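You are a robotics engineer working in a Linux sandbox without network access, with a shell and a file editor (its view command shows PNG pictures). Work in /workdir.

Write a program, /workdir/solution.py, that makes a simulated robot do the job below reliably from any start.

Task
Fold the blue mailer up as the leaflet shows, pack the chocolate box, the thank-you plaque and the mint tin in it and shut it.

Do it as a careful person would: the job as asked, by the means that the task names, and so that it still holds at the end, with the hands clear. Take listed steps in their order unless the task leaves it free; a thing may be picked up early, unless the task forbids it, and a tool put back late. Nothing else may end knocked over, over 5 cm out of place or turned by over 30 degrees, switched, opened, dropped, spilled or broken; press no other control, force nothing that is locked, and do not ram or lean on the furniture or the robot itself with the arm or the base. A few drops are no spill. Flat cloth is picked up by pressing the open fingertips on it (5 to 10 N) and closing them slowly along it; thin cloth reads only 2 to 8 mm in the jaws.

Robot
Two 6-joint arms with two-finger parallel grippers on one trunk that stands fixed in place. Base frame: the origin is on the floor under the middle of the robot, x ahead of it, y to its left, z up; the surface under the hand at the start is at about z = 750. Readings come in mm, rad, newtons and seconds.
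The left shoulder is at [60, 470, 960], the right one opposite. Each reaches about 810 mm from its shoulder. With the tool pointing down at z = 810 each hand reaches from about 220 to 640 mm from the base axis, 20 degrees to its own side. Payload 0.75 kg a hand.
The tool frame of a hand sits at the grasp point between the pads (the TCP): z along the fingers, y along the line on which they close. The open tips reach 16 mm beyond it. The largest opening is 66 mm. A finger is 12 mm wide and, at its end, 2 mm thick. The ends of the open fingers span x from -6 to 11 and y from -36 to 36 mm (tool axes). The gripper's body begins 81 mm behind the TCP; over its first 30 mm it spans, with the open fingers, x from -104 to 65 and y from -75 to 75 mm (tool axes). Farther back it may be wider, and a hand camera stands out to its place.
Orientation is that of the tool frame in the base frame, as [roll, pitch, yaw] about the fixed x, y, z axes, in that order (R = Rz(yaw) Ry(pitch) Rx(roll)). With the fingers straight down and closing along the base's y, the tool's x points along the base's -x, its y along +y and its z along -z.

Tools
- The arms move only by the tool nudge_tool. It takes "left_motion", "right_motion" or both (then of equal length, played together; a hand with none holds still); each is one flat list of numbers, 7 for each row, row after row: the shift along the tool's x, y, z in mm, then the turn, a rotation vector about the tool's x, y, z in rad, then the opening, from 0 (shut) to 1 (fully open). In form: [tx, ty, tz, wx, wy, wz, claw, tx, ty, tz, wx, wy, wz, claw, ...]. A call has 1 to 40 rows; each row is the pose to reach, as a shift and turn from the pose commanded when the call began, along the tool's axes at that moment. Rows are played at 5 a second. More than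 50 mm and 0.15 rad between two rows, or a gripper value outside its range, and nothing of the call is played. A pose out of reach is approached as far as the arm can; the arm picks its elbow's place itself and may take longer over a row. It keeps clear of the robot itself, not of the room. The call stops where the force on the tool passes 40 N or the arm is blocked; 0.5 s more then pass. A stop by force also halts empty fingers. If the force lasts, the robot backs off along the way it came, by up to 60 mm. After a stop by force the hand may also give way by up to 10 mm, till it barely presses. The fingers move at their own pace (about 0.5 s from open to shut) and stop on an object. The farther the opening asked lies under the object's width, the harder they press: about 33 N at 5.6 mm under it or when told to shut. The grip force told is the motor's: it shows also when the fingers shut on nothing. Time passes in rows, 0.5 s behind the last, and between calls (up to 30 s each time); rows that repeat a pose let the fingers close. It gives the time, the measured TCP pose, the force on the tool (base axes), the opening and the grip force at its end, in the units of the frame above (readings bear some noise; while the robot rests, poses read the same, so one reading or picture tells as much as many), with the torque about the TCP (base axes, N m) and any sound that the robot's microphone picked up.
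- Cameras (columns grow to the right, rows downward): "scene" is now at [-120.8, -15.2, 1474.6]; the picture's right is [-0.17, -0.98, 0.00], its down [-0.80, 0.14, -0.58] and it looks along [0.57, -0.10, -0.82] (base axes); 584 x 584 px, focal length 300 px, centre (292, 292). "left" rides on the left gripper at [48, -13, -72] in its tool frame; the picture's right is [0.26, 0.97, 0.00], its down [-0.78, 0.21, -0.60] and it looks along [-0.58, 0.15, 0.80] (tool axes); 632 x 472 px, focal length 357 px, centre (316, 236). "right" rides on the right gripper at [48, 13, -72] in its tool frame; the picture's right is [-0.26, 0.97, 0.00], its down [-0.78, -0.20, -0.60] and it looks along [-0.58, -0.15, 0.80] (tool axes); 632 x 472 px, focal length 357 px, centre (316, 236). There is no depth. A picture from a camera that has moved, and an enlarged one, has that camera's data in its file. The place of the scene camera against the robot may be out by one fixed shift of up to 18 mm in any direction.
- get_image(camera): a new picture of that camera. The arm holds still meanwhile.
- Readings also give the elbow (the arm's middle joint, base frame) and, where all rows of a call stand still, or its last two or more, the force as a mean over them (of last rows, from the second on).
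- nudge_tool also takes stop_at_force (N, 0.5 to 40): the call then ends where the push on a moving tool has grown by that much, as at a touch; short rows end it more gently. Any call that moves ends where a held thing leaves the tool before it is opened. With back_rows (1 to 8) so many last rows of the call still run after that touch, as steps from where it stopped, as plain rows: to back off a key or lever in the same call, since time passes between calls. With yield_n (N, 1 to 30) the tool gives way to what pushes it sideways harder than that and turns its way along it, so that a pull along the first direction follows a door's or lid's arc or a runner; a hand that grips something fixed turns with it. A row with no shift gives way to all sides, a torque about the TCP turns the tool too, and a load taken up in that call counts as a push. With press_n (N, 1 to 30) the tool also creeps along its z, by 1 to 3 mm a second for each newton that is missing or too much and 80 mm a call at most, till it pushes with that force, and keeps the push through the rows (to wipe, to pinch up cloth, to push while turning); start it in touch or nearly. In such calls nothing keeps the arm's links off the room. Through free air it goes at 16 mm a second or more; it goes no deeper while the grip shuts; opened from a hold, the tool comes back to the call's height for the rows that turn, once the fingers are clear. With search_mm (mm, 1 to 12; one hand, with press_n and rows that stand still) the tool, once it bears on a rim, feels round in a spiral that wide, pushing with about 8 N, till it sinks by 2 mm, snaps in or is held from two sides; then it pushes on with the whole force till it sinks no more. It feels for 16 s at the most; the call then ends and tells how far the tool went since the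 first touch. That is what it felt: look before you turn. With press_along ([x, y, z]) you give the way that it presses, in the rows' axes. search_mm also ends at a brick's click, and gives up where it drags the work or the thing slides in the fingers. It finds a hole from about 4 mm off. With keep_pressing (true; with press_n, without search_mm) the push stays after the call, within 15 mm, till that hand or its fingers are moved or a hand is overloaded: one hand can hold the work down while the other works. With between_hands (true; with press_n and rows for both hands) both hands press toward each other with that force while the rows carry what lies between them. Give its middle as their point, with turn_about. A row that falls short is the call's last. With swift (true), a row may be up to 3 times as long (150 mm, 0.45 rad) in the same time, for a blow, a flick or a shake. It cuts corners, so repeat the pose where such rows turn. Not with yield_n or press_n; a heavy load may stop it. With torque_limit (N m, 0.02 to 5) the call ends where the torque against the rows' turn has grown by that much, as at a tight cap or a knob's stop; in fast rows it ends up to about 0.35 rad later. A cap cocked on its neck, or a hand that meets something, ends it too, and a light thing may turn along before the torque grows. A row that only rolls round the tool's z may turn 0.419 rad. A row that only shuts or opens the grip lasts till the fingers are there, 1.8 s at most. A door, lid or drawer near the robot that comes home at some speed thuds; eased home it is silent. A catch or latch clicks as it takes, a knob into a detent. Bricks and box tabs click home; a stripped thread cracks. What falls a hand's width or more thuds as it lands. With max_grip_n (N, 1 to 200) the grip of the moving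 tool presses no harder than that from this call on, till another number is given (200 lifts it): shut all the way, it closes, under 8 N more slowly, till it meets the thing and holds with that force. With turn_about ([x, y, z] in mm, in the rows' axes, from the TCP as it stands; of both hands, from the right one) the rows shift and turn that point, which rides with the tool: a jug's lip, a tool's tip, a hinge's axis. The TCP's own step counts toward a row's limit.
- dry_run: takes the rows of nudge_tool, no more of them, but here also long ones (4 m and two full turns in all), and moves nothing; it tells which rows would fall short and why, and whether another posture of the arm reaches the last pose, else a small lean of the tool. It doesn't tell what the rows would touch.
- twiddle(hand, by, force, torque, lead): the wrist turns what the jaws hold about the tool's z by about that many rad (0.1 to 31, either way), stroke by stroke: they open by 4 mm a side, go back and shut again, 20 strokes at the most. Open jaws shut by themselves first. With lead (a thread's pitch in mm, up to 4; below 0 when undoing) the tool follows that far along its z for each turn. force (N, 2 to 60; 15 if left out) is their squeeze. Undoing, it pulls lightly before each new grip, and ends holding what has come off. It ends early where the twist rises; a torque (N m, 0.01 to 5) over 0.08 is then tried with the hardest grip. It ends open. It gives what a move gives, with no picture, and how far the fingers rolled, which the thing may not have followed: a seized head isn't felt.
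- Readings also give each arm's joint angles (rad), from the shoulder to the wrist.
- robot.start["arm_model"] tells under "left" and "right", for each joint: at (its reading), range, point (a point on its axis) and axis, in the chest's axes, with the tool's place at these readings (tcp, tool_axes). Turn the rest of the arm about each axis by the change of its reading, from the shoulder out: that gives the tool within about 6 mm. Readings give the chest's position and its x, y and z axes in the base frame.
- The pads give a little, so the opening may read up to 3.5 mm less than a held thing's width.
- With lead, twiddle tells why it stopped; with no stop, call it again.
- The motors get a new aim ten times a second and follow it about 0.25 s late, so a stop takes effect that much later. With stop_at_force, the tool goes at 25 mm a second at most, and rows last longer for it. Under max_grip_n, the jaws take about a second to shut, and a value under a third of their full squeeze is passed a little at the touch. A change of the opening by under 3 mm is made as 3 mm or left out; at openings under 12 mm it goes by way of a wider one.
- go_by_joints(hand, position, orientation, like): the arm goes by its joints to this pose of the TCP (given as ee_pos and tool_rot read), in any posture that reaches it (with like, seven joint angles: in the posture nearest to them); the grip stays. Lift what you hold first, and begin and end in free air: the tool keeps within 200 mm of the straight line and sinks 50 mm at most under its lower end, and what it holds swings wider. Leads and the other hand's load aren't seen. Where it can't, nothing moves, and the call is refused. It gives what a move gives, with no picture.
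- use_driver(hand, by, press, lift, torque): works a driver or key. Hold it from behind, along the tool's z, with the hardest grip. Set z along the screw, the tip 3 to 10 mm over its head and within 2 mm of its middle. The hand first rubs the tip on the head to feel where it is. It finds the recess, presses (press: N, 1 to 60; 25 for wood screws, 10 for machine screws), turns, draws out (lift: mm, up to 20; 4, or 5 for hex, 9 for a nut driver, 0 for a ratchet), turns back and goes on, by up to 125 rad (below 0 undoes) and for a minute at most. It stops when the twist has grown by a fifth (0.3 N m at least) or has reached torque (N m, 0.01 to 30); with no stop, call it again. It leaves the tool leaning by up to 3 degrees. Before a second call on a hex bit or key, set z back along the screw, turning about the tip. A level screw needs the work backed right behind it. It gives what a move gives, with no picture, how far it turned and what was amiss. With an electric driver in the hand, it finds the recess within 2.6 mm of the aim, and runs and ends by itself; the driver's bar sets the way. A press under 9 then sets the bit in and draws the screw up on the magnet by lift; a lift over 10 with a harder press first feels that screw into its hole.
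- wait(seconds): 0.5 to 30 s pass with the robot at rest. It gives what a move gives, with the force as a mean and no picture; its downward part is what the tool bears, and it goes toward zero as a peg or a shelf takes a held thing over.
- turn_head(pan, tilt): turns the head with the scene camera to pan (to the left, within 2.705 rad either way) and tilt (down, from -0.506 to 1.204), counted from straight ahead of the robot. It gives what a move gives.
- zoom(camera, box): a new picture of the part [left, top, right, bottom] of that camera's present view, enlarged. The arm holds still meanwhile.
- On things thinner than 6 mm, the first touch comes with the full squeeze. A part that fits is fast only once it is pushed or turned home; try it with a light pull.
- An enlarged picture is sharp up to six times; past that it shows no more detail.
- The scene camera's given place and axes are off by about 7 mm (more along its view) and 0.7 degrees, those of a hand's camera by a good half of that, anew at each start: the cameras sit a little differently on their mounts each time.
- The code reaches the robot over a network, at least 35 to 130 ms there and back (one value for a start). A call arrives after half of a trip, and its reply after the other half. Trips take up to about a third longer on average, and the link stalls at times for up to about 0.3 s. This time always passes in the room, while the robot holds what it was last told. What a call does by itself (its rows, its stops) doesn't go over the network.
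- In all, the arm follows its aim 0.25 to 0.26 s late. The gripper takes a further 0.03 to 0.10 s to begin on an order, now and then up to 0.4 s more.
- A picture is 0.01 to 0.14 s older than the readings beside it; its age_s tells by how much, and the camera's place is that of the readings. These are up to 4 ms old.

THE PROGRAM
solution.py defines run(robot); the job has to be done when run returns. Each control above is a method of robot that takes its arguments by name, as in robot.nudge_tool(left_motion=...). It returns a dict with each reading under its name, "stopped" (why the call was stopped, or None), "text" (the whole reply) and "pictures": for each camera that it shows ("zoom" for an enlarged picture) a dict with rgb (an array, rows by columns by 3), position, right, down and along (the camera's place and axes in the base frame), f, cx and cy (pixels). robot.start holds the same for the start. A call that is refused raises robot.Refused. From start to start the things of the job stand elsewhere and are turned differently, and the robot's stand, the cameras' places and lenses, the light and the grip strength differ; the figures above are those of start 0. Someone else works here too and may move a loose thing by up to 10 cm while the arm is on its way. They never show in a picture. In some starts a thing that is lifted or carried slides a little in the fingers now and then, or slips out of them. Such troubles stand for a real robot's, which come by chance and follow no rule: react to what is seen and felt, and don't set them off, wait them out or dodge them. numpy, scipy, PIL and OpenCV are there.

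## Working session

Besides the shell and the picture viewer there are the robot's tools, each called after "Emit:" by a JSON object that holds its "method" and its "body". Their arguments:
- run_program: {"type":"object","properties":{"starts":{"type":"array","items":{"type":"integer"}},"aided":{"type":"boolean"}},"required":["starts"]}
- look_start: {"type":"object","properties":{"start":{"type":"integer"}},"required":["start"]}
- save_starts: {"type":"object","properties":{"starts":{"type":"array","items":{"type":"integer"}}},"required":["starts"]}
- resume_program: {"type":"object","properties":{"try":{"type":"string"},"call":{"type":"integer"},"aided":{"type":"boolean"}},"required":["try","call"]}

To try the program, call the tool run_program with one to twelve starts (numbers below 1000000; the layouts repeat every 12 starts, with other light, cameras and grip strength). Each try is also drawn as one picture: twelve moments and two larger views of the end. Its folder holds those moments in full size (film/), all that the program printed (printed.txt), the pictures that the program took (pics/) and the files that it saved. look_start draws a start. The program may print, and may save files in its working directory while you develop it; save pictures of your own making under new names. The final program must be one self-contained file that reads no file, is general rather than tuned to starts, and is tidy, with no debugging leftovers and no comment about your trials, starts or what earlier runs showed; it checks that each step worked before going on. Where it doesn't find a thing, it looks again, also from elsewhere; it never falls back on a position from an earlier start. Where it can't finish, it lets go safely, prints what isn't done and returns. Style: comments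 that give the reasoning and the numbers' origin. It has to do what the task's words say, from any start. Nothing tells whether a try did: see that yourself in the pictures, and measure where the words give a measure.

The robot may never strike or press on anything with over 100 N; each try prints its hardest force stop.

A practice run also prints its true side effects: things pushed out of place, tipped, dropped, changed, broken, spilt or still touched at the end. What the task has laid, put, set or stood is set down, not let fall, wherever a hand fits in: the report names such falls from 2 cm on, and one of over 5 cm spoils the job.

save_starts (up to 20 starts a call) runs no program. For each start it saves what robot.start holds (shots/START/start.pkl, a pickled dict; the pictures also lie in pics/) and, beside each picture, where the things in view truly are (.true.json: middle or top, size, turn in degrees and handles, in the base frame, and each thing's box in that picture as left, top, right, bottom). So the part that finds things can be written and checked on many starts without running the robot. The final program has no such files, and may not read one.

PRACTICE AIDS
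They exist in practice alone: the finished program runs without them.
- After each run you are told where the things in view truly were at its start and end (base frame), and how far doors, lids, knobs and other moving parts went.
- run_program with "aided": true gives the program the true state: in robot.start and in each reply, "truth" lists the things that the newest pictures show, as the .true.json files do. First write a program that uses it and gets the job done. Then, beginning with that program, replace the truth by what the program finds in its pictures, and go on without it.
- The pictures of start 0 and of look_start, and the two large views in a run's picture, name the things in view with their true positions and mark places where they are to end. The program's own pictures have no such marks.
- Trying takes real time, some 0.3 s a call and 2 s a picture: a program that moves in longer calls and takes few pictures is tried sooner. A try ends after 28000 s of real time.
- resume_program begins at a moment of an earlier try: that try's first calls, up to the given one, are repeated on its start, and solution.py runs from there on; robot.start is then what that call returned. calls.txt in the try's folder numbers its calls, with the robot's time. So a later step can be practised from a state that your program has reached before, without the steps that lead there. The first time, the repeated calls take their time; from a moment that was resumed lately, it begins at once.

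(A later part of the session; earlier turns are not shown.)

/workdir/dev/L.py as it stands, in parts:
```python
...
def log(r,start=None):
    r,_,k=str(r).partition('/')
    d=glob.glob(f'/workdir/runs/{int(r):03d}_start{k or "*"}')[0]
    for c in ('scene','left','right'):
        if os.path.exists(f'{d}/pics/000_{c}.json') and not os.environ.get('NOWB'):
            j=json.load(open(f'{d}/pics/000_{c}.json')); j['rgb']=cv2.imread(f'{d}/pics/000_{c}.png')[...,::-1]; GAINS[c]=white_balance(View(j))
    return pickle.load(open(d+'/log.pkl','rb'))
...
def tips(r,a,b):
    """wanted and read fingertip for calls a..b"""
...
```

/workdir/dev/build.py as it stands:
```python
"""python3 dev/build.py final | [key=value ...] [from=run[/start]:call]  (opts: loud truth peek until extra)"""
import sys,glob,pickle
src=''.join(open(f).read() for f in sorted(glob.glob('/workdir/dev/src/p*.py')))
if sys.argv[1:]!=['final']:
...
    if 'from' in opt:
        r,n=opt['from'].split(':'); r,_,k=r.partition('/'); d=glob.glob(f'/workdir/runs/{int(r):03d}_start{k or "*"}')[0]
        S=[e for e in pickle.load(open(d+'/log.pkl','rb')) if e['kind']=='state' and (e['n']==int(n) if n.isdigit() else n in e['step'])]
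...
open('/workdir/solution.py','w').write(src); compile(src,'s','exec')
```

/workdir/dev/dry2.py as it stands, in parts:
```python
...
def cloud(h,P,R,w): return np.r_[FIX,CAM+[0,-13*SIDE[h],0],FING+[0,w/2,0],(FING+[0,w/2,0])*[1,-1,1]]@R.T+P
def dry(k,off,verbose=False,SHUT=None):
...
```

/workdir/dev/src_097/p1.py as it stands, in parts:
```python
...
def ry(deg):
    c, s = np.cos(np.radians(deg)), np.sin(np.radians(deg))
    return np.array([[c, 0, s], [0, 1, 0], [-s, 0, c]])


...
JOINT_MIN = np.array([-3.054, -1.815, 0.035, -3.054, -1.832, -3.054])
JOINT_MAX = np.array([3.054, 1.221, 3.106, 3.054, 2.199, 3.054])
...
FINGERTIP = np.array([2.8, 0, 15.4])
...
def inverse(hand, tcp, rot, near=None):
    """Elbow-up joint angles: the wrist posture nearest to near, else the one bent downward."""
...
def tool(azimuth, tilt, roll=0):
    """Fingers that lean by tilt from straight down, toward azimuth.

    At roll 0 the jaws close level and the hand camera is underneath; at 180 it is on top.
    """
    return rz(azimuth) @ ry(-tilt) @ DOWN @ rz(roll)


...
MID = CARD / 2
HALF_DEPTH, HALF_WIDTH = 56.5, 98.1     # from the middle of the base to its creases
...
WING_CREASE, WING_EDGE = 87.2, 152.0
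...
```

```bash
cd /workdir && cat dev/src/p3.py; cat dev/x_split.py; python3 -c "
exec(open('dev/L.py').read())
tips('98/44',198,216)"
```

```text
# ---------------------------------------------------------------------------------- moving

# The joints are soft and have friction. Measured in free air and against the table, a joint rests
# lower than told by SAG, trails by LAG the way it last turned, and gives way by STIFFNESS (N m / rad).
SAG = np.radians([0, 0.7, 0.25, 0, 0.15, 0])
LAG = np.radians([0.1, 0.85, 0.47, 0.25, 0.2, 0.15])
STIFFNESS = np.array([50, 265, 227, 14, 45, 10.4])
UP = np.array([0, 0, 1.0])
FULL_GRIP = 200     # lifts the limit on the grip

# Where the working fingertip is to go, in the rig's frame, and the force it is to exert there.
# rot and opening stay as they are if left out; rows sets the pace, a fifth of a second each.
Goal = namedtuple('Goal', 'tip rot opening rows force', defaults=(None, None, None, (0, 0, 0)))


def between(first, last, share):
    return first @ rotmat(share * rotvec(first.T @ last))


def turn_between(first, last):
    return np.linalg.norm(rotvec(first.T @ last))


class Arm:
    """Moves one fingertip to true places, by commanding what the soft, miscalibrated arm needs."""

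    def __init__(self, rig, hand):
        self.rig, self.hand, self.side = rig, hand, SIDE[hand]
        self.opening = self.width()
        self.finger = 0         # the one that works: 1 or -1 along the tool's y, or 0 for their middle
        self.grip = FULL_GRIP   # the most that the jaws may squeeze
        self.laden = False      # whether it carries one of the things
        self.way_back = []      # joint angles and openings since the hand last stood free
        self.sent = self.reading()     # the commanded pose
        self.restart()

    def restart(self):
        """Goes on from where the arm really is."""
        self.q = self.joints()
        self.trail, self.bias, self.force = np.zeros(6), np.zeros(6), np.zeros(3)

    def width(self):
        return self.rig.reply[f'{self.hand}_width']

    def load(self):
        return np.linalg.norm(self.rig.reply[f'{self.hand}_contact_force'])

    def reading(self):
        reply = self.rig.reply
        return (np.array(reply[f'{self.hand}_ee_pos']),
                Rotation.from_euler('xyz', reply[f'{self.hand}_tool_rot']).as_matrix())

    def joints(self):
        """The joint angles as read; the tool's pose gives them more finely than their own readings."""
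        coarse = np.delete(self.rig.reply[f'{self.hand}_joint angles'], 2) * JOINT_SIGN[self.hand]
        return inverse(self.hand, *self.reading(), coarse)

    def tip_in_tool(self, opening):
        return FINGERTIP + [0, self.finger * opening / 2, 0]

    def tip_at(self, q):
        offsets, shift, _ = self.rig.calibration.arm(self.hand)
        (tcp, rot), (axes, origin) = forward(self.hand, q + offsets), self.rig.frame
        return (tcp + shift + rot @ self.tip_in_tool(self.opening) - origin) @ axes, axes.T @ rot

    def aim(self):
        """Where the fingertip is meant to be, and the tool's axes."""
        return self.tip_at(self.q)

    def miss(self):
        """How far the fingertip is from there."""
        return self.tip_at(self.joints())[0] - self.aim()[0]

    def balls(self):
        offsets, shift, _ = self.rig.calibration.arm(self.hand)
        return [(middle + shift, radius) for middle, radius in arm_balls(self.hand, self.joints() + offsets, self.width())]

    def joints_for(self, tip, rot, opening, near=None, flip=False):
        offsets, shift, _ = self.rig.calibration.arm(self.hand)
        axes, origin = self.rig.frame
        tcp = origin + axes @ (tip - rot @ self.tip_in_tool(opening)) - shift
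        q = inverse(self.hand, tcp, axes @ rot, None if near is None else near + offsets)
        q = (wrap(flipped(q), 2 * np.pi) if flip else q) - offsets
        if np.any(q < JOINT_MIN + 0.02) or np.any(q > JOINT_MAX - 0.02):
            raise Trouble(f'the {self.hand} arm would pass a joint limit')
        return q

    def plan(self, goals):
        """Joint angles, opening and force for each row of a way along straight lines."""
        (tip, rot), opening, force, q, steps = self.aim(), self.opening, self.force, self.q, []
        for goal in goals:
            to_tip, to_force = np.array(goal.tip, float), np.array(goal.force, float)
            to_rot = rot if goal.rot is None else goal.rot
            to_opening = opening if goal.opening is None else goal.opening
            rows = goal.rows or int(max(np.linalg.norm(to_tip - tip) / 30, turn_between(rot, to_rot) / 0.11)) + 1
            for share in np.arange(1, rows + 1) / rows:
                width = opening + share * (to_opening - opening)
                q = self.joints_for(tip + share * (to_tip - tip), between(rot, to_rot, share), width, q)
                steps.append((q, width, force + share * (to_force - force)))
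            tip, rot, opening, force = to_tip, to_rot, to_opening, to_force
        return steps

    def command(self, q, opening, force):
        """The pose to send so that the joints come to q and the fingertip exerts the force."""
        self.trail = np.clip(self.trail + (q - self.q) / np.radians(0.15), -1, 1)
        self.q, self.opening, self.force = q, opening, force
        tcp, rot, axes, points = chain(self.hand, q)
        torque = np.cross(axes, tcp + rot @ self.tip_in_tool(opening) - points) @ (self.rig.frame[0] @ force) / 1000
        return (*forward(self.hand, q - SAG + LAG * self.trail + self.bias + torque / STIFFNESS), opening)

    def go(self, *goals, grip=None):
        self.grip = grip or self.grip
        self.rig.move({self: goals})

    def bear(self, *goals):
        """Goes through goals that press ever harder, while the reading, friction and all, stays well off the 40 N stop."""
        for goal in goals:
            self.go(goal)
            if self.load() > 25:
                self.rig.wait(3)     # a crease gives way meanwhile
                if self.load() > 25:
                    break

    def learn(self, gain=0.8):
        """Makes up for the error that is left in free air. The first joint's is half friction."""
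        self.bias = self.bias + gain * np.array([0.5, 1, 1, 1, 1, 1]) * (self.q - self.joints())

    def swing(self, tip, rot, opening, flip=False):
        """Goes to a new posture through free air, turning all joints evenly; flip bends the wrist upward."""
        goal = self.joints_for(np.array(tip, float), rot, opening, flip=flip)
        self.bias = np.zeros(6)
        if self.q[4] * goal[4] < 0:     # rows cannot lead the wrist through its straight posture
            straight = self.q + (goal - self.q) * self.q[4] / (self.q[4] - goal[4])
            bend = np.array([0, 0, 0, 0, 0.2 * np.sign(self.q[4]), 0])
            self._turn_joints(straight + bend, opening)
            self.hop(straight - bend)
        self._turn_joints(goal, opening)
        if np.linalg.norm(self.miss()) > 12:     # more than friction explains: the count of the rows has gone astray
            self.hop(goal)
        self.free()

    def _turn_joints(self, goal, opening):
        # A joint moves the fingers by up to 700 mm a radian; this keeps a row under about 40 mm.
        rows = int(np.linalg.norm((goal - self.q) * [17, 17, 14, 8, 8, 8])) + 1
        self.rig.play({self: [(q, opening, np.zeros(3)) for q in np.linspace(self.q, goal, rows + 1)[1:]]})

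    def hop(self, q):
        """A short move by joints."""
        self.trail = np.clip(self.trail + (q - self.q) / np.radians(0.15), -1, 1)
        self.q = q
        self.reset_command(*forward(self.hand, q))

    def reset_command(self, tcp, rot):
        """Rows count from the commanded pose, which no reading tells. After this it is known exactly."""
        self.sent, q = self.reading(), inverse(self.hand, tcp, rot, self.joints())
        self.rig.call('go_by_joints', hand=self.hand, position=tcp.tolist(),
                      orientation=Rotation.from_matrix(rot).as_euler('xyz').tolist(),
                      like=np.insert(q * JOINT_SIGN[self.hand], 2, 0).tolist())
        self.sent = tcp, rot

    def free(self):
        """Notes that the hand stands free here."""
        self.way_back = [(self.q, self.opening)]

    def back_off(self):
        """Returns along the way it came to where it last stood free, which puts back what it carries."""
        steps = [(q, opening, np.zeros(3)) for q, opening in self.way_back[::-1]]
        dropped, self.laden, self.grip = self.laden and self.width() < 30, False, FULL_GRIP
        if len(steps) > 1 and not dropped:     # what has dropped may lie on that way
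            self.rig.play({self: steps})
        self.free()


class Rig:
    """The robot, with its newest readings and the frame in which goals are given."""

    def __init__(self, robot):
        self.robot, self.reply, self.heard = robot, robot.start, ''
        self.calibration, self.frame = Calibration(), placed((0, 0, 0))
        self.arms = [Arm(self, hand) for hand in HANDS]

    def call(self, control, **arguments):
        try:
            reply = getattr(self.robot, control)(**arguments)
        except self.robot.Refused as refusal:
            raise Trouble(f'{control} was refused: {refusal}') from None
        if 'left_ee_pos' in reply:
            self.reply = reply
        self.heard += ''.join(line for line in reply['text'].splitlines() if line.startswith('heard'))
        return reply

    def wait(self, seconds):
        self.call('wait', seconds=seconds)

    def move(self, ways):
        """Plays a list of goals for each arm in ways, together."""
        self.play({arm: arm.plan(goals) for arm, goals in ways.items()})

    def play(self, plans):
        count = max(map(len, plans.values()))
        plans = {arm: plan + plan[-1:] * (count - len(plan)) for arm, plan in plans.items()}
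        held = {arm: (*arm.sent, arm.opening) for arm in self.arms}
        poses = {arm: [held[arm]] + [arm.command(*step) for step in plans[arm]] for arm in plans}
        # A row may be 50 mm and 0.15 rad long at most; longer ones are split for both hands alike.
        rows = []
        for k in range(count):
            pairs = {arm: poses[arm][k:k + 2] for arm in plans}
            parts = 1 + int(max(max(np.linalg.norm(b[0] - a[0]) / 48, turn_between(a[1], b[1]) / 0.145)
                                for a, b in pairs.values()))
            rows += [(k, {arm: (a[0] + share * (b[0] - a[0]), between(a[1], b[1], share), a[2] + share * (b[2] - a[2]))
                          for arm, (a, b) in pairs.items()}) for share in np.arange(1, parts + 1) / parts]
        done = shortfalls = 0
        try:
            while done < len(rows):
                before = {arm: arm.sent for arm in plans}
                reply = self._send([row for _, row in rows[done:done + 40]])
                stop, short = reply['stopped'], next((reply[key] for key in reply if 'out of reach' in key), None)
                last = re.search(r'row (\d+)', stop or short or '')
                played = int(last[1]) - 1 if last else min(40, len(rows) - done)
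                done += played
                if stop:     # every stop makes the present pose the commanded one, for both hands
                    for arm in self.arms:
                        arm.sent = arm.reading()
                    # Card that slides out between the fingers is reported as lost, but that is meant to happen.
                    if 'held thing left' not in stop or any(arm.laden for arm in plans):
                        raise Trouble(stop)
                    rows = [(k, {**held, **row}) for k, row in rows]
                elif short:     # the call has ended somewhere in this row, which is left out
                    for arm in plans:
                        arm.reset_command(*(rows[done - 1][1][arm][:2] if played else before[arm]))
                    done, shortfalls = done + 1, shortfalls + 1
                    if shortfalls > 2:
                        raise Trouble(short)
        except Trouble:
            count = max(0, rows[min(done, len(rows) - 1)][0] - 2)
            for arm in self.arms:
                arm.restart()
            raise
        finally:
            for arm, plan in plans.items():
                arm.way_back += [step[:2] for step in plan[:count]]
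        if any(arm.laden and arm.width() < 30 for arm in plans):
            raise Trouble('the thing has slipped from the fingers')

    def _send(self, rows):
        motions = {f'{arm.hand}_motion': [float(number) for tcp, rot, opening in (row[arm] for row in rows)
                                          for number in (*(tcp - arm.sent[0]) @ arm.sent[1], *rotvec(arm.sent[1].T @ rot),
                                                         np.clip(opening / JAWS, 0, 1))] for arm in rows[0]}
        reply = self.call('nudge_tool', **motions, max_grip_n=min(arm.grip for arm in rows[0]))
        for arm, (tcp, rot, _) in rows[-1].items():
            arm.sent = tcp, rot
        return reply

_go = Arm.go
def go(self, *goals, **o):
    if DEV.get('split') or len(goals) == 12 and goals[0].tip[2] < 8:
        peek('before')
        for g in goals:
            _go(self, g, **o); peek(str(np.round(g.tip)))
        raise Enough
    else: _go(self, *goals, **o)
Arm.go = go
200 l [390. 105.  90.] miss [ 0.   0.7 -0.9] [ 0.2 -0.5  0. ] F [0. 0. 0.] w 0 0.0
200 r [ 556. -237.   50.] miss [-1.4 -1.   1.3] [ 0.  -0.1 -0.1] F [0. 0. 0.] w 66 65.5
201 l [390. 105.  17.] miss [0.2 0.8 1. ] [ 0.1 -0.2 -0. ] F [0. 0. 0.] w 0 0.0
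202 r [ 406. -154.   90.] miss [3.  0.3 1.8] [-0.1 -0.4  0.1] F [0. 0. 0.] w 0 0.0
203 r [ 406. -154.   17.] miss [ 2.2 -0.4  0.9] [-0.4 -0.1 -0.1] F [0. 0. 0.] w 0 0.0
204 l [390. 105.   3.] miss [-0.6  1.4  1.6] [-0.  -0.1 -0.1] F [ 0.  0. -4.] w 0 0.0
204 r [ 406. -154.    3.] miss [-1.  -1.9  0.9] [-0.2  0.1 -0.1] F [ 0.  0. -4.] w 0 0.0
205 l [393. 110.   3.] miss [-3.1 -3.7  1.9] [-0.3 -0.3 -0.4] F [ 0.  0. -4.] w 0 0.0
205 r [ 393. -150.    3.] miss [ 6.2 -5.7  1.4] [-0.1 -0.6 -0.6] F [ 0.  0. -4.] w 0 0.0
206 l [380. 200. 130.] miss [ 1.8 -0.7  2.1] [-0.8 -0.6  0. ] F [0. 0. 0.] w 0 0.0
206 r [ 380. -200.  130.] miss [-1.3  1.1  2.7] [ 0.5 -0.3  0.1] F [0. 0. 0.] w 0 0.0
208 l [-43.  35.  45.] miss [ 1.   0.8 -0.3] [ 0.  -0.1 -0. ] F [0. 0. 0.] w 0 0.0
209 r [ 150. -200.   50.] miss [ 2.5 -1.3  0.4] [-0.4 -0.2 -0.1] F [0. 0. 0.] w 66 65.5
210 r [ 149. -148.   10.] miss [ 3.3 -1.9  0.4] [-0.6 -0.2 -0.4] F [0. 0. 0.] w 66 65.5
211 l [-43.  35.  19.] miss [2.  0.1 0.7] [-0.  -0.5 -0.2] F [0. 0. 0.] w 0 0.0
212 l [-43.  35.   3.] miss [-1.1  3.1  1.2] [-0.8  1.1  1.8] F [  0.   0. -11.] w 0 0.0
213 l [-43.  35.   3.] miss [-0.9  2.8  1.2] [-1.   1.   1.9] F [  0.   0. -11.] w 0 0.0
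213 r [ 149. -148.   10.] miss [ 3.8 -1.3  0.4] [-0.5 -0.3 -0.4] F [0. 0. 0.] w 66 65.5
214 r [ 33. -74.  95.] miss [-11.1   4.4  -3. ] [-0.9 -0.5  2.3] F [-2.  0. -1.] w 66 65.5
215 r [ 33. -74.  95.] miss [-11.6   4.7  -5.2] [-0.9 -0.5  2.3] F [-2.  0. -1.] w 0 0.0
216 l [-43.  35.  45.] miss [ 1.   1.7 -1.3] [-0.1 -0.   0. ] F [0. 0. 0.] w 0 0.0
```

```bash
cd /workdir && cat dev/tail.py | head -150; python3 dev/build.py extra=dev/x_split.py "from=98/44:198"
```

```text
# ======================= development only
import pickle, time, traceback
np.set_printoptions(suppress=True, linewidth=220)
DEV = dict(n=0, log=[], lines=[], truth=[], true={}, gauge=None, job=None)
NM = lambda n: n[12:].replace('lid wing', 'wing')
SH = lambda n: ''.join(w[0] for w in n.split()) if n != 'lid' else 'lid'
def say(*a):
    line = f"{DEV['n']} " + ' '.join(str(x) for x in a); DEV['lines'].append(line)
    if OPT.get('loud'): print(line)
_call = Rig.call
def call(self, control, **a):
    r = _call(self, control, **a); DEV['n'] += 1
    if r.get('truth') and control in ('zoom', 'get_image'):
        DEV['truth'] = r['truth']; DEV['true'].update({NM(t['name']): t['now'] for t in r['truth'] if 'now' in t})
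    extra = [l for l in r['text'].split('\n') if l.startswith('heard')] + [f'{k} {r[k]}' for k in r if 'reach' in k]
    if extra or r.get('stopped'): say('   ', *extra, (r.get('stopped') or '')[:70])
    DEV['log'].append(dict(n=DEV['n'], kind=control, r={k: v for k, v in r.items() if k not in ('text', 'pictures')}, frame=self.frame,
                           pics={k: dict(p, rgb=cv2.imencode('.png', p['rgb'])[1]) for k, p in r.get('pictures', {}).items() if control in ('zoom', 'get_image') and not DEV.get('peeking')},
                           arms={a.hand: (a.q, a.opening, a.finger, a.force) for a in getattr(self, 'arms', [])},
                           servo={a.hand: (a.trail, a.bias, getattr(a, 'told', None)) for a in getattr(self, 'arms', [])}))
    return r
Rig.call = call
_command = Arm.command
def command(self, *a):
    self.told = _command(self, *a); return self.told
Arm.command = command
def true_pose():
    M = {'left outer wall': (0, 98.1), 'right outer wall': (0, -98.1), 'front wall': (-56.5, 0), 'back wall': (56.5, 0)}; A = []; B = []; yaws = []
    for t in DEV['truth']:
        k = t['name'][12:]
        if k in M: A.append(M[k]); B.append(t['pivot'][:2])
        if t['name'] == 'blue mailer': A.append((0, 0)); B.append(t['centre'][:2]); yaws.append(t['yaw'] + 90.)
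    if not A or not yaws: return None
    A = np.array(A, float); B = np.array(B, float); a = A - A.mean(0); b = B - B.mean(0)
    if len(A) > 2: yaws.append(np.degrees(np.arctan2((a[:, 0] * b[:, 1] - a[:, 1] * b[:, 0]).sum(), (a * b).sum())))
    yaw = yaws[-1] + wrap(yaws[0] - yaws[-1], 180) / 2
    return np.r_[B.mean(0) - rz(yaw)[:2, :2] @ A.mean(0), yaw]
def gauged(p):
    if DEV['gauge'] is None: return p
    est, tru = DEV['gauge']; return np.r_[est[:2] + rz(est[2] - tru[2])[:2, :2] @ (p[:2] - tru[:2]), p[2] + est[2] - tru[2]]
_survey = Lookout.survey
def survey(self, *outs):
    before = (self.pose.copy(), dict(self.angles)); n0 = DEV['n']; t0 = time.process_time(); view = None
    try: view = _survey(self, *outs)
    except Trouble:
        say('SURVEY FAILED')
        if not OPT.get('truth'): raise
    finally:
        tp = true_pose()
        DEV['log'].append(dict(n=DEV['n'], n0=n0, kind='survey', before=before, outs=outs, pose=self.pose.copy(), angles=dict(self.angles), tp=None if tp is None else gauged(tp),
                               ta=dict(DEV['true']), values=self.rig.calibration.values, balls=[b for a in self.rig.arms for b in a.balls()]))
    fresh = {NM(t['name']): t['now'] for t in DEV['truth'] if 'now' in t}; DEV['log'][-1]['fresh'] = fresh
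    names = [n for n in PANELS if any(n in o for o in outs) or abs(self.angles[n] - fresh.get(n, self.angles[n])) > 7 and n in ('lid', 'back wall', 'front wall', 'tuck flap') or n == 'lid' and outs and self.angles['back wall'] > 45]
    if any('wall top' in k for o in outs for k in o): names += [n for n in ('front wall', 'back wall') if n not in names]
    say('  at', self.pose.round(1), '' if tp is None else f'err {(self.pose - gauged(tp)).round(1)}', *[f"{SH(n)}={self.angles[n]:.0f}" + (f"/{fresh[n]:.0f}" if n in fresh else '') for n in names],
        f"{DEV['n'] - n0} looks" if DEV['n'] - n0 > 1 else '')
    if OPT.get('truth') and tp is not None and DEV['gauge'] is not None:
        if max(apart(self.pose, gauged(tp))) > 4: self.pose = gauged(tp)
        self.angles = {**self.angles, **fresh}; self.rig.frame = placed(self.pose)
    return view
Lookout.survey = survey
_find = Lookout.find
def find(self, name, *a, **k):
    p = _find(self, name, *a, **k)
    for t in DEV['truth']:
        if t['name'] == name:
            e = p[:3] - gauged(np.array([*t['centre'][:2], t['yaw']], float)); e[2] = wrap(e[2], 180)
            if np.abs(e).max() > 3: say('  find', name, p.round(), 'err', e.round(1))
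    return p
Lookout.find = find
_solve = Calibration.solve
def solve(self):
    r = _solve(self); tp = true_pose()
    if tp is not None: DEV['gauge'] = self.poses[-1].copy(), tp
    say('  cal', {k: round(float(v), 2) for k, v in r.items()}, self.values[:6].round(1), self.values[15:21].round(1), '' if tp is None else (self.poses[-1] - tp).round(1)); return r
Calibration.solve = solve
def snapshot(job):
    return pickle.dumps(dict(n=DEV['n'], true=DEV['true'], gauge=DEV['gauge'], frame=job.rig.frame, values=job.rig.calibration.values, mounts=job.rig.calibration.mounts,
        arms=[{k: v for k, v in a.__dict__.items() if k != 'rig'} for a in job.rig.arms], look={k: v for k, v in job.lookout.__dict__.items() if k not in ('rig', 'whole', 'pan')},
        holder=job.holder and job.holder.hand, heard=job.rig.heard, clicked=[a.hand for a in job.clicked], job={k: v for k, v in job.__dict__.items() if k not in ('rig', 'left', 'right', 'lookout', 'holder', 'clicked')}))
def restore(job, blob):
    s = pickle.loads(blob); DEV.update(n=s['n'], true=s['true'], gauge=s['gauge']); job.rig.frame = s['frame']; job.rig.calibration.values = s['values']; job.rig.calibration.mounts = s['mounts']
    for a, d in zip(job.rig.arms, s['arms']): a.__dict__.update(d)
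    if 'places' not in s['job']: s['job']['places'] = {n: np.array([400, 500., 0]) for n in THINGS}
    job.lookout.gains = dict.fromkeys(('scene', 'left', 'right'), 1); job.lookout.__dict__.update(s['look']); job.__dict__.update(s['job']); job.holder = s['holder'] and getattr(job, s['holder']); job.rig.heard = s.get('heard', 'click'); job.clicked = [getattr(job, h) for h in s.get('clicked', [h for h in HANDS if job.lookout.angles[h + ' outer wall'] > 80])]
class Enough(Exception): pass
_attempt = Job.attempt
def attempt(self, name, action):
    if getattr(action, 'func', None) not in (self.lookout.survey, self.inspect_lid, self.check_packed) and action != self.inspect_lid and (action != self.find_things or 'find' in name) and name != 'clear the hands' and action != self.park_both:
        DEV['log'].append(dict(n=DEV['n'], kind='state', step=name, state=snapshot(self)))
        if OPT.get('until') and OPT['until'] in name: raise Enough
        say(name.upper(), f"t={self.rig.reply['time_s']:.0f}")
    def logged():
        try: action()
        except Trouble as t: say('  TROUBLE', str(t)[:90], [(f.name, f.lineno) for f in traceback.extract_tb(t.__traceback__)][1:3]); raise
    return _attempt(self, name, logged)
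Job.attempt = attempt
_ml = Lookout.measure_lid
def measure_lid(self, arm):
    before = dict(self.angles); _ml(self, arm)
    DEV['log'].append(dict(n=DEV['n'], kind='side', before=before, pose=self.pose.copy(), angles=dict(self.angles), ta=dict(DEV['true']), hand=arm.hand, q=arm.joints(), values=self.rig.calibration.values, mounts=self.rig.calibration.mounts, balls=[b for a in self.rig.arms if a is not arm for b in a.balls()]))
    say('  side view', *[f"{SH(n)}={self.angles[n]:.0f}/{DEV['true'].get(n, 0):.0f}" for n in ('lid', 'tuck flap')], *[f'{SH(n)}={v:.0f}' for n, v in DEV['true'].items() if abs(v - 90) > 4 and n not in ('lid', 'tuck flap')])
Lookout.measure_lid = measure_lid
def peek(tag='', cam='scene'):
    """truth of the moment, for practice"""
    job = DEV['job']; old = dict(DEV['true']); DEV['peeking'] = 1; job.rig.call('get_image', camera=cam); DEV['peeking'] = 0; tp = true_pose()
    say('   ', tag, '' if tp is None else gauged(tp).round(1), *[f'{SH(n)}={v:.0f}' for n, v in DEV['true'].items() if abs(v - old.get(n, 0)) > 1.5],
        *[f"{a.hand[0]}{(a.aim()[0] + a.miss()).round(1)} miss{a.miss().round(1)} w{a.width()}" for a in job.rig.arms if a is not job.holder and abs(a.aim()[0][1]) < 280 and a.aim()[0][2] < 220])
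if OPT.get('peek'):
    _play = Rig.play
    def play(self, plans):
        _play(self, plans)
        if min(a.aim()[0][2] for a in plans) < 200: peek()
    Rig.play = play
_steps = Job.steps
def steps(self):
    all_ = _steps(self); names = [s.name for s in all_]
    return all_[names.index(STEP):] if STEP in names else all_
Job.steps = steps
_run = run
_init = Job.__init__
def init(self, robot):
    _init(self, robot); DEV['job'] = self
    if STATE: restore(self, STATE)
Job.__init__ = init
def run(robot):
    try: undone = Job(robot).run(); say('NOT DONE: ' + undone[0] if undone else 'DONE'); print(DEV['lines'][-1])
    except Enough: pass
    except Exception as e:
        print('ERROR', repr(e)[:200], [(f.name, f.lineno) for f in traceback.extract_tb(e.__traceback__)][-5:])
    finally:
        pickle.dump(DEV['log'], open('log.pkl', 'wb')); open('dev.txt', 'w').write('\n'.join(DEV['lines']) + '\n')
/workdir/runs/098_start44 198 stand up the back wall
```

Emit:
{"method": "resume_program", "body": {"try": "098_start44", "call": 198, "aided": true}}

```text
start 44: the program ran to its end; ended at 1378 s after 294 calls; force stops 2, the hardest at 51 N; side effects: none; picture: runs/103_start44/film.png
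truly, at the start (base frame, mm): blue mailer middle [343.0, -31.0, 751.0], turned -57.0 degrees; chocolate box middle [323.0, 376.0, 758.0], turned -72.0 degrees; blue mailer inside top [346.0, -29.0, 753.0], turned -57.0 degrees; thank-you plaque middle [319.0, -282.0, 758.0], turned -71.0 degrees; mint tin middle [459.0, -374.0, 758.0], turned -100.0 degrees; blue mailer left back ear middle [356.0, 120.0, 751.0], turned to 0.0 degrees (shut 90.0, open 0.0); blue mailer left outer wall middle [269.0, 83.0, 751.0], turned to -0.0 degrees (shut 90.0, open 0.0); blue mailer back wall middle [422.0, 20.0, 751.0], turned to -0.0 degrees (shut 90.0, open 0.0); blue mailer left wall top middle [247.0, 118.0, 751.0], turned to 0.0 degrees (shut 90.0, open 0.0); blue mailer left lid wing middle [437.0, 166.0, 751.0], turned to 0.0 degrees (shut 90.0, open 0.0); blue mailer left inner wall middle [225.0, 151.0, 751.0], turned to 0.0 degrees (shut 90.0, open 0.0); blue mailer lid middle [500.0, 70.0, 751.0], turned to -0.0 degrees (shut 90.0, open 0.0); blue mailer left front ear middle [200.0, 20.0, 751.0], turned to -0.0 degrees (shut 90.0, open 0.0); blue mailer front wall middle [264.0, -82.0, 751.0], turned to -0.0 degrees (shut 90.0, open 0.0); blue mailer right back ear middle [486.0, -82.0, 751.0], turned to 0.0 degrees (shut 90.0, open 0.0); blue mailer right front ear middle [330.0, -182.0, 751.0], turned to -0.0 degrees (shut 90.0, open 0.0)
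truly, at the end (base frame, mm): blue mailer middle [415.0, -31.0, 765.0], turned -88.0 degrees; chocolate box middle [302.0, 477.0, 758.0], turned -90.0 degrees; blue mailer inside top [419.0, -31.0, 765.0], turned -88.0 degrees; thank-you plaque middle [315.0, -475.0, 758.0], turned -89.0 degrees; mint tin middle [455.0, -477.0, 758.0], turned -90.0 degrees; blue mailer right inner wall middle [424.0, -248.0, 765.0], turned to -0.0 degrees (shut 90.0, open 0.0); blue mailer right wall top middle [423.0, -208.0, 765.0], turned to 0.3 degrees (shut 90.0, open 0.0); blue mailer right front ear middle [330.0, -155.0, 787.0], turned to 0.0 degrees (shut 90.0, open 0.0); blue mailer left inner wall middle [406.0, 186.0, 765.0], turned to -0.1 degrees (shut 90.0, open 0.0); blue mailer right outer wall middle [421.0, -167.0, 765.0], turned to 0.0 degrees (shut 90.0, open 0.0); blue mailer left wall top middle [408.0, 146.0, 765.0], turned to 0.4 degrees (shut 90.0, open 0.0); blue mailer left front ear middle [320.0, 85.0, 787.0], turned to 0.1 degrees (shut 90.0, open 0.0); blue mailer left outer wall middle [410.0, 105.0, 765.0], turned to 0.0 degrees (shut 90.0, open 0.0); blue mailer right back ear middle [511.0, -147.0, 752.0], turned to 0.0 degrees (shut 90.0, open 0.0)
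truly, parts that move: blue mailer left back ear turns from 90 (shut) to 0 (open) degrees: 0 at the start, 0 to 0.1 on the way, 0.1 at the end; blue mailer left outer wall turns from 90 (shut) to 0 (open) degrees: -0 at the start, -0 to 1.9 on the way, 0 at the end; blue mailer back wall turns from 90 (shut) to 0 (open) degrees: -0 at the start, -0 to 43 on the way, 13.5 at the end; blue mailer left wall top turns from 90 (shut) to 0 (open) degrees: 0 at the start, 0 to 0.5 on the way, 0.4 at the end; blue mailer left lid wing turns from 90 (shut) to 0 (open) degrees: 0 at the start, 0 to 0.3 on the way, 0.3 at the end; blue mailer left inner wall turns from 90 (shut) to 0 (open) degrees: 0 at the start, -0.1 to 0 on the way, -0.1 at the end; blue mailer lid turns from 90 (shut) to 0 (open) degrees: -0 at the start, -0.3 to 1.7 on the way, -0.3 at the end; blue mailer left front ear turns from 90 (shut) to 0 (open) degrees: -0 at the start, -0 to 0.1 on the way, 0.1 at the end
stand up the back wall: stopped in row 5 (left hand): the force on the tool passed its limit at 40 N (the readings are from after the stop); the commanded pose is now the measured one
stand up the back wall: the mailer cannot be made out
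stand up the back wall: the mailer cannot be made out
stand up the back wall: the mailer cannot be made out
stand up the back wall: the mailer cannot be made out
stand up the back wall: the mailer cannot be made out
stand up the back wall: the mailer cannot be made out
stand up the back wall: the mailer cannot be made out
stand up the back wall: the mailer cannot be made out
stand up the back wall: the mailer cannot be made out
stand up the back wall: the mailer cannot be made out
stand up the back wall: the mailer cannot be made out
stand up the back wall: the mailer cannot be made out
stand up the back wall: the mailer cannot be made out
stand up the back wall: the mailer cannot be made out
stand up the back wall: the mailer cannot be made out
492 NOT DONE: stand up the back wall
```

```bash
cd /workdir && cut -c1-200 runs/103_start44/dev.txt | sed -n 1,24p; python3 -c "
exec(open('dev/L.py').read())
for e in log('103/44'):
    if e['kind'] in('nudge_tool','wait') and 208<e['n']<232: print(e['n'],e['r']['left_contact_force'],e['r']['right_contact_force'],e['arms']['left'][3])
"
```

```text
198 STAND UP THE BACK WALL t=363
201   at [398.1 -24.6   3.4] err [-0.4 -0.2  0.1] 3 looks
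209   at [396.7 -20.6   1. ] err [-0.6 -0.6 -0. ] 
216     before [397.8 -21.4   1.2] l[-44.1  38.7   4. ] miss[-1.1  3.7  1.2] w0.0 r[ 152.3 -148.6   11.3] miss[ 3.8 -0.6  0.9] w65.5
218     [ 148. -146.    4.] [397.8 -21.4   1.2] l[-44.   38.6   4. ] miss[-1.   3.6  1.2] w0.0 r[ 151.3 -146.7    5.3] miss[ 2.8 -0.7  1.4] w65.5
220     [148. -95.   3.] [401.8 -19.4   3.3] rw=16 l[-41.8  38.3   4. ] miss[1.2 3.3 1.2] w0.0 r[ 156.1 -105.     2.6] miss[  7.6 -10.   -0.8] w65.8
222     [148. -93.  14.] [402.2 -19.2   4. ] bw=3 rw=22 l[-41.6  38.3   4. ] miss[1.4 3.3 1.2] w0.0 r[150.4 -98.1  10.5] miss[ 2.8 -5.1 -3.8] w65.8
224     [145. -91.  27.] [402.2 -19.2   4. ] bw=9 rw=27 l[-41.6  38.2   4.1] miss[1.4 3.2 1.3] w0.0 r[147.7 -96.7  23.4] miss[ 2.7 -5.7 -3.4] w66.1
226     [140. -88.  40.] [402.2 -19.4   4.1] fw=3 bw=11 rw=30 l[-41.8  38.    4.6] miss[1.2 3.  1.8] w0.0 r[145.7 -96.8  35.1] miss[ 5.8 -8.8 -5.2] w66.1
228     [132. -84.  54.] [402.2 -19.4   4.3] fw=6 bw=14 rw=36 l[-41.9  37.8   5.4] miss[1.1 2.8 2.6] w0.0 r[141.3 -95.6  52.2] miss[  9.5 -11.6  -2. ] w66.1
230     [122. -80.  67.] [402.  -19.4   4.2] fw=8 bw=17 rw=48 l[-42.   37.6   5.8] miss[1.  2.6 3. ] w0.0 r[132.6 -94.3  63.6] miss[ 10.4 -14.3  -3.6] w66.1
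232     [110. -80.  78.] [402.  -19.4   4.2] bw=29 rw=52 l[-42.   37.6   5.8] miss[1.  2.6 3. ] w0.0 r[120.6 -93.8  77.1] miss[ 10.7 -13.8  -0.4] w66.1
234     [ 96. -80.  86.] [402.2 -19.4   4.3] bw=43 rw=65 l[-42.   37.6   5.6] miss[1.  2.6 2.8] w0.0 r[103.8 -91.2  86.1] miss[  8.  -11.2   0.4] w66.1
235     stopped in row 5 (left hand): the force on the tool passed its limit a
235   TROUBLE stopped in row 5 (left hand): the force on the tool passed its limit at 40 N (the readings [('fold_back_wall', 1398), ('go', 1950)]
238   at [409.6 -28.3   1.5] err [-0.9 -1.9  0.3] bw=0/12 lid=-1 lbe=-2 rbe=-4/0 rw=20/20 
238 STAND UP THE BACK WALL t=419
239   at [409.6 -28.2   1.5] err [-1.  -1.8  0.3] bw=0/12 
262 SURVEY FAILED
262   TROUBLE the mailer cannot be made out [('fold_back_wall', 1388), ('bring_home', 1286)]
280 SURVEY FAILED
280   TROUBLE the mailer cannot be made out [('survey', 1855), ('survey', 1003)]
300 SURVEY FAILED
300   TROUBLE the mailer cannot be made out [('survey', 1855), ('survey', 1003)]
210 [-2.1, 4.4, 2.7] [4.3, 4.4, -2.0] [0. 0. 0.]
211 [-1.1, 0.1, 2.6] [-9.3, -1.6, 2.2] [0. 0. 0.]
212 [-0.7, 0.2, 2.4] [-8.8, -3.1, 4.0] [0. 0. 0.]
213 [-2.1, 3.8, 3.5] [-9.0, -2.5, 3.9] [0. 0. 0.]
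214 [-5.9, 12.3, 24.1] [-7.8, -2.6, 3.0] [  0.    0.  -10.8]
215 [-6.1, 11.6, 24.0] [-6.0, -2.7, 3.3] [  0.    0.  -10.8]
217 [-6.3, 11.1, 24.0] [-6.3, -1.7, 2.8] [  0.    0.  -10.8]
219 [-2.8, 7.8, 21.6] [-10.3, -7.0, 4.7] [  0.    0.  -10.8]
221 [-3.8, 8.6, 21.9] [12.0, 3.4, -7.6] [  0.    0.  -10.8]
223 [-4.6, 8.9, 24.6] [9.5, 2.8, -8.3] [  0.    0.  -10.8]
225 [-5.7, 10.0, 26.6] [10.7, 2.0, -10.0] [  0.    0.  -10.8]
227 [-6.7, 10.2, 26.3] [4.8, -2.3, 0.7] [  0.    0.  -10.8]
229 [-5.1, 9.4, 25.9] [11.8, 0.0, -10.2] [  0.    0.  -10.8]
231 [-5.2, 8.4, 23.0] [11.2, -0.9, -8.5] [  0.    0.  -10.8]
```

```bash
cd /workdir && cat dev/dry2.py; cat dev/build.py; cat dev/ed.py
```

```text
"""offline run of the whole job with a perfect robot: python3 dev/dry2.py [dx dy dyaw]; checks reach, row limits, clearances"""
exec(open('/workdir/dev/L.py').read())
from scipy.spatial import ConvexHull, cKDTree
def surf(V,step=8):
    V=np.array(V,float); out=[]
    for a,b,c in V[ConvexHull(V).simplices]:
        n=int(max(np.linalg.norm(a-b),np.linalg.norm(a-c),np.linalg.norm(b-c))/step)+1
        i,j=np.meshgrid(range(n+1),range(n+1)); k=i+j<=n
        out.append(a+np.outer(i[k],b-a)/n+np.outer(j[k],c-a)/n)
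    P=np.concatenate(out); return P[np.unique(np.round(P/(step*0.7)),axis=0,return_index=True)[1]]
FING=surf(np.r_[grid((-1.4,8.6),(0,2),(15.4,)),grid((-21,21.5),(4,23.5),(-33,)),grid((-27,27),(5.7,25.5),(-50,)),grid((-19,19),(5,26),(-72,))])
FIX=np.r_[surf(grid((-19,19),(-75,75),(-72,-97))),surf(grid((-32,32),(-36,36),(-97,-215))),surf(grid((-108,-65),(-22,22),(-135,-93))),surf(grid((-65,-30),(-14,14),(-135,-105)))]
CAM=surf(grid((41,59),(-9,9),(-91,-73)))
def cloud(h,P,R,w): return np.r_[FIX,CAM+[0,-13*SIDE[h],0],FING+[0,w/2,0],(FING+[0,w/2,0])*[1,-1,1]]@R.T+P
def dry(k,off,verbose=False,SHUT=None):
    start=pickle.load(open(f'/workdir/shots/{k}/start.pkl','rb'))
    t=json.load(open(glob.glob(f'/workdir/shots/{k}/pics/*scene.true.json')[0])); t=t if isinstance(t,list) else t.get('things',t)
    W={x['name']:np.array([*x['centre'][:2],x['yaw']+(90 if 'mailer' in x['name'] else 0)],float) for x in t if 'now' not in x and 'centre' in x}
    rep={}; cur={'step':'','swing':False}
    def note(key,val,low=True):
        d=rep.setdefault(cur['step'],{}); d[key]=(min if low else max)(d.get(key,val),val)
    class Fake:
        class Refused(Exception): pass
        def __init__(s):
            s.r=dict(start,text='heard: click',stopped=None); s.start=dict(s.r); s.calls=s.rows=s.pics=0
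            s.q={h:qread(start,h) for h in HANDS}; s.cmd={h:forward(h,s.q[h]) for h in HANDS}; s.w={h:66 for h in HANDS}; s.hold={h:0 for h in HANDS}
        def set(s,h,P,R,near=None):
            s.cmd[h]=(P,R); q=inverse(h,P,R,s.q[h] if near is None else near)
            note('dq',np.degrees(np.abs(q-s.q[h]).max()) if near is None else 0,False); s.q[h]=q
            note('q5',abs(np.degrees(q[4]))); note('span',np.linalg.norm(P-R[:,2]*WRIST_TO_TCP-shoulder(h)),False); 
            for j,m in enumerate(np.degrees(np.minimum(q-JOINT_MIN,JOINT_MAX-q))):
                if m<18: note(f'LIM{h[0]}{j+1}{"+" if q[j]>1 or j==2 and q[j]>1 else "-"}',m)
            P,R=forward(h,q+SAG); s.r[h+'_ee_pos']=P; s.r[h+'_tool_rot']=Rotation.from_matrix(R).as_euler('xyz'); s.r[h+'_joint angles']=np.insert(q*JOINT_SIGN[h],2,0)
            s.r[h+'_width']=max(s.w[h],s.hold[h],2)
            if verbose:
                C=cloud(h,P,R,s.r[h+'_width']); o=OTHER[h]
                note('hands',cKDTree(C).query(cloud(o,*forward(o,s.q[o]),s.w[o])[::3])[0].min())
                note('deck',np.hypot(np.maximum(C[:,0]-DECK_X,0),np.maximum(C[:,2]-DECK_Z,0)).min()); note('ymax',np.abs(C[:,1]).max(),False)
                if cur['swing']:
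                    d=[np.hypot(np.maximum(PANELS[n].outside((C-o)@r),0),((C-o)@r)[:,2]).min() for n,(r,o) in panel_frames(W['blue mailer'],job.lookout.angles).items()]
                    note('swing',min(min(d),C[:,2].min()-TABLE-(17 if 0 else 0)))
        def nudge_tool(s,**k):
            s.calls+=1; c0=dict(s.cmd); M={h:np.reshape(k[h+'_motion'],(-1,7)) for h in HANDS if h+'_motion' in k}
            for i in range(len(list(M.values())[0])):
                s.rows+=1
                for h in M:
                    r=M[h][i]; P,R=c0[h][0]+c0[h][1]@r[:3],c0[h][1]@rotmat(r[3:6])
                    assert np.linalg.norm(P-s.cmd[h][0])<50 and turn_between(R,s.cmd[h][1])<0.15 and 0<=r[6]<=1
                    s.w[h]=66*r[6]; s.set(h,P,R)
            return dict(s.r)
        def go_by_joints(s,hand,position,orientation,like):
            s.calls+=1; s.set(hand,np.array(position),Rotation.from_euler('xyz',orientation).as_matrix(),np.delete(like,2)*JOINT_SIGN[hand]); return dict(s.r)
        def wait(s,seconds): s.rows+=5*seconds; return dict(s.r)
    f=Fake()
    class L2(Lookout):
        def survey(s,*outs):
            f.pics+=1; s.pose=W['blue mailer']; s.rig.frame=placed(s.pose)
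            if outs: s.angles={**s.angles,**outs[0]}
            if outs and 'back wall' in outs[0]: W['blue mailer']=np.array(HOME)+off
            if outs and 'left front ear' in outs[0] and 'front wall' in outs[0] or outs and outs[0].get('right wing',0)>50: W['blue mailer']=np.array(HOME)+[[70,-70,20],[70,70,-20],[-70,70,20],[-70,-70,-20]][k%4]
        def find(s,name,near=None): f.pics+=2; return W[name].copy()
        def picture(s,*a): f.pics+=1
        def measure_lid(s,*a): f.pics+=1
        def in_mailer(s,*a): f.pics+=1; return True
    class C2(Calibration):
        def add(s,name,*a): s.mounts[name]=1
        def solve(s): return {'a':1}
    class J2(Job):
        def shut_lid(s):
            if SHUT is not None: W['blue mailer']=np.array(MIDDLE)+SHUT
            super().shut_lid()
        def insist(s,step): cur['step']=step.name; return super().insist(step)
        def drag(s,way,spot): super().drag(way,spot); W['blue mailer']=np.array(HOME)+off*[.5,.5,.33 if off[2]>0 else .75]
        def tow(s,way): super().tow(way); W['blue mailer']=np.r_[way[-1][:2],0]+off*([1,1,1] if way[-1][1]<-5 else [1,1,.85])
        def pick_up(s,name,pose):
            h='left' if pose[1]>0 else 'right'; f.hold[h]=THINGS[name][1]; return super().pick_up(name,pose)
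        def set_down(s,arm,name,spot):
            super().set_down(arm,name,spot); f.hold[arm.hand]=0; r,o=s.rig.frame; W[name]=np.array([o[0],o[1],np.degrees(np.arctan2(r[1,0],r[0,0]))])
    sw=Arm.swing
    def swing(s,*a,**k):
        cur['swing']=True
        try: sw(s,*a,**k)
        finally: cur['swing']=False
    Arm.swing=swing
    job=J2(f); job.lookout=L2(job.rig); job.rig.calibration=C2()
    import io,contextlib; o=io.StringIO()
    with contextlib.redirect_stdout(o): und=job.run()
    print(o.getvalue()[:150].replace('\n','|'),end='')
    Arm.swing=sw
    print(k,off,'undone',und[:1],f.calls,'calls',f.rows,'rows',f.pics,'pics')
    if verbose:
        for n,d in rep.items(): print(f'{n[:34]:34}',' '.join(f'{a} {b:.0f}' for a,b in d.items()))
if __name__=='__main__':
    if len(sys.argv)>1: dry(int(sys.argv[1]),np.array([float(x) for x in sys.argv[2:5]]),True)
    else:
        for k in range(12): a=np.radians(k*60+k//6*30); dry(k,np.array([max(-7.8,13.8*np.cos(a)),13.8*np.sin(a),8.9 if k<6 else -3.9]).round(1))
"""python3 dev/build.py final | [key=value ...] [from=run[/start]:call]  (opts: loud truth peek until extra)"""
import sys,glob,pickle
src=''.join(open(f).read() for f in sorted(glob.glob('/workdir/dev/src/p*.py')))
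if sys.argv[1:]!=['final']:
    opt=dict((a.split('=')+[1])[:2] for a in sys.argv[1:]); state=None; step=None
    if 'from' in opt:
        r,n=opt['from'].split(':'); r,_,k=r.partition('/'); d=glob.glob(f'/workdir/runs/{int(r):03d}_start{k or "*"}')[0]
        S=[e for e in pickle.load(open(d+'/log.pkl','rb')) if e['kind']=='state' and (e['n']==int(n) if n.isdigit() else n in e['step'])]
        state=S[0]['state']; step=S[0]['step']; print(d,S[0]['n'],S[0]['step'])
    src+=f'\nOPT={opt!r}\nSTATE={state!r}\nSTEP={step!r}\n'+open('/workdir/dev/tail.py').read()+(open(opt['extra']).read() if 'extra' in opt else '')
open('/workdir/solution.py','w').write(src); compile(src,'s','exec')
p1,p2,p3,p4=(f'/workdir/dev/src/p{k}.py' for k in (1,2,3,4))
def sub(f,a,b):
    s=open(f).read(); assert s.count(a)==1,(a,s.count(a)); open(f,'w').write(s.replace(a,b))
def cut(f,a,z,b):
    """replace from a up to (not including) z"""
    s=open(f).read(); assert s.count(a)==1,(a,s.count(a)); i=s.index(a); j=s.index(z,i+1); open(f,'w').write(s[:i]+b+s[j:])
```

```bash
cd /workdir && python3 dev/dry2.py 0 0 0 0 2>&1 | cut -c1-190 | grep -i -A22 "back wall" | head -60
```

```text
stand up the back wall             dq 10 q5 12 span 527 hands 72 deck 34 ymax 479 swing 32 LIMr2- 15 LIMr6- 17
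stand up the front wall            dq 9 q5 21 span 538 hands 24 deck 24 ymax 463 swing 9
fold in the left front ear         dq 8 q5 11 span 552 hands 54 deck 38 ymax 405 swing 70 LIMr2- 15
fold in the left back ear          dq 8 q5 54 span 486 hands 39 deck 74 ymax 385 LIMl2- 17
fold in the right front ear        dq 12 q5 11 span 583 LIMr2- 17 hands 50 deck 37 ymax 445 swing 35 LIMl2- 14 LIMl2+ 6
fold in the right back ear         dq 8 q5 57 span 473 hands 39 deck 74 ymax 425
raise the right side               dq 14 q5 11 span 583 LIMl2+ 9 hands 70 deck 136 ymax 487 LIMl2- 16 swing 45
roll in the right side             dq 15 q5 27 span 469 hands 36 deck 141 ymax 443
raise the left side                dq 15 q5 33 span 542 hands 69 deck 135 ymax 447 swing 73
roll in the left side              dq 16 q5 26 span 501 hands 30 deck 141 ymax 403
fold in the tuck flap              dq 8 q5 11 span 546 hands 121 deck 146 ymax 413 swing 38 LIMl2- 14
fold in the left wing              dq 8 q5 53 span 548 hands 64 deck 93 ymax 442 swing 18 LIMr2- 17 LIMl2- 15 LIMl5- 18
fold in the right wing             dq 12 q5 11 span 580 hands 65 deck 93 ymax 482 swing 18 LIMl2- 14 LIMl2+ 8 LIMr2- 16 LIMr5- 15
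pack the chocolate box             dq 13 q5 11 span 579 LIMl2+ 11 hands 22 deck 99 ymax 586 LIMl2- 13 swing 73
pack the thank-you plaque          dq 9 q5 26 span 578 hands 324 deck 76 ymax 586 swing 105 LIMr2- 15
pack the mint tin                  dq 9 q5 44 span 578 hands 324 deck 118 ymax 587 swing 105 LIMr2- 16
lower the lid                      dq 10 q5 11 span 486 hands 443 deck 69 ymax 522 swing 61 LIMl5- 17
shut the lid                       dq 9 q5 11 span 553 hands 41 deck 118 ymax 529 swing 38 LIMl2- 13 LIMl2+ 9
```

```bash
cd /workdir && cat > /tmp/a.py <<'EOF'
src=open('/workdir/dev/dry2.py').read().split('def dry(')[0]
exec(src)
crease=np.array([HALF_DEPTH,0,MID])
for phi in (40,35,25,15):
    out=[]
    for a in (0,8,16,25,35,45,55,65,80,92,105):
        d=22; r=104
        tip=crease+ry(-a)@[r,-(WING_CREASE+d*np.cos(np.radians(phi))),d*np.sin(np.radians(phi))]
        R=ry(-a)@tool(90,90-phi,90)
        P=tip-R@FINGERTIP
        C=cloud('right',P,R,3)
        try:
            q=inverse('right',P+[393,-20,750],R); s=np.degrees(np.minimum(q-JOINT_MIN,JOINT_MAX-q)).min()
        except Trouble: s=-99; q=np.zeros(6)
        C=C[np.linalg.norm(C-tip,axis=1)>40]
        out.append(f'{a}:z{C[:,2].min():.0f} m{s:.0f} q5={np.degrees(q[4]):.0f} q4={np.degrees(q[3]):.0f}')
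    print(phi,*out,sep=' | ')
EOF
python3 /tmp/a.py
```

```text
40 | 0:z14 m14 q5=54 q4=62 | 8:z26 m19 q5=48 q4=68 | 16:z38 m24 q5=42 q4=75 | 25:z50 m28 q5=37 q4=87 | 35:z62 m32 q5=34 q4=105 | 45:z73 m35 q5=35 q4=124 | 55:z81 m34 q5=41 q4=141 | 65:z76 m22 q5=50 q4=153 | 80:z61 m8 q5=66 q4=163 | 92:z46 m-4 q5=81 q4=168 | 105:z22 m6 q5=96 q4=169
35 | 0:z3 m12 q5=56 q4=69 | 8:z15 m17 q5=51 q4=74 | 16:z27 m22 q5=46 q4=81 | 25:z40 m26 q5=42 q4=91 | 35:z53 m30 q5=40 q4=105 | 45:z64 m33 q5=42 q4=120 | 55:z74 m35 q5=46 q4=133 | 65:z73 m31 q5=53 q4=144 | 80:z60 m11 q5=68 q4=154 | 92:z46 m-3 q5=80 q4=159 | 105:z24 m6 q5=94 q4=160
25 | 0:z-20 m8 q5=62 q4=80 | 8:z-8 m12 q5=59 q4=84 | 16:z5 m16 q5=56 q4=89 | 25:z19 m21 q5=54 q4=96 | 35:z34 m24 q5=53 q4=104 | 45:z48 m28 q5=54 q4=113 | 55:z61 m30 q5=56 q4=121 | 65:z66 m31 q5=61 q4=129 | 80:z57 m18 q5=70 q4=137 | 92:z47 m2 q5=79 q4=142 | 105:z28 m3 q5=89 q4=144
15 | 0:z-43 m3 q5=69 q4=89 | 8:z-30 m7 q5=67 q4=92 | 16:z-17 m10 q5=66 q4=95 | 25:z-1 m14 q5=65 q4=98 | 35:z16 m18 q5=65 q4=103 | 45:z32 m21 q5=65 q4=107 | 55:z48 m24 q5=66 q4=112 | 65:z58 m26 q5=69 q4=116 | 80:z54 m25 q5=73 q4=122 | 92:z47 m9 q5=79 q4=126 | 105:z33 m-2 q5=85 q4=128
```

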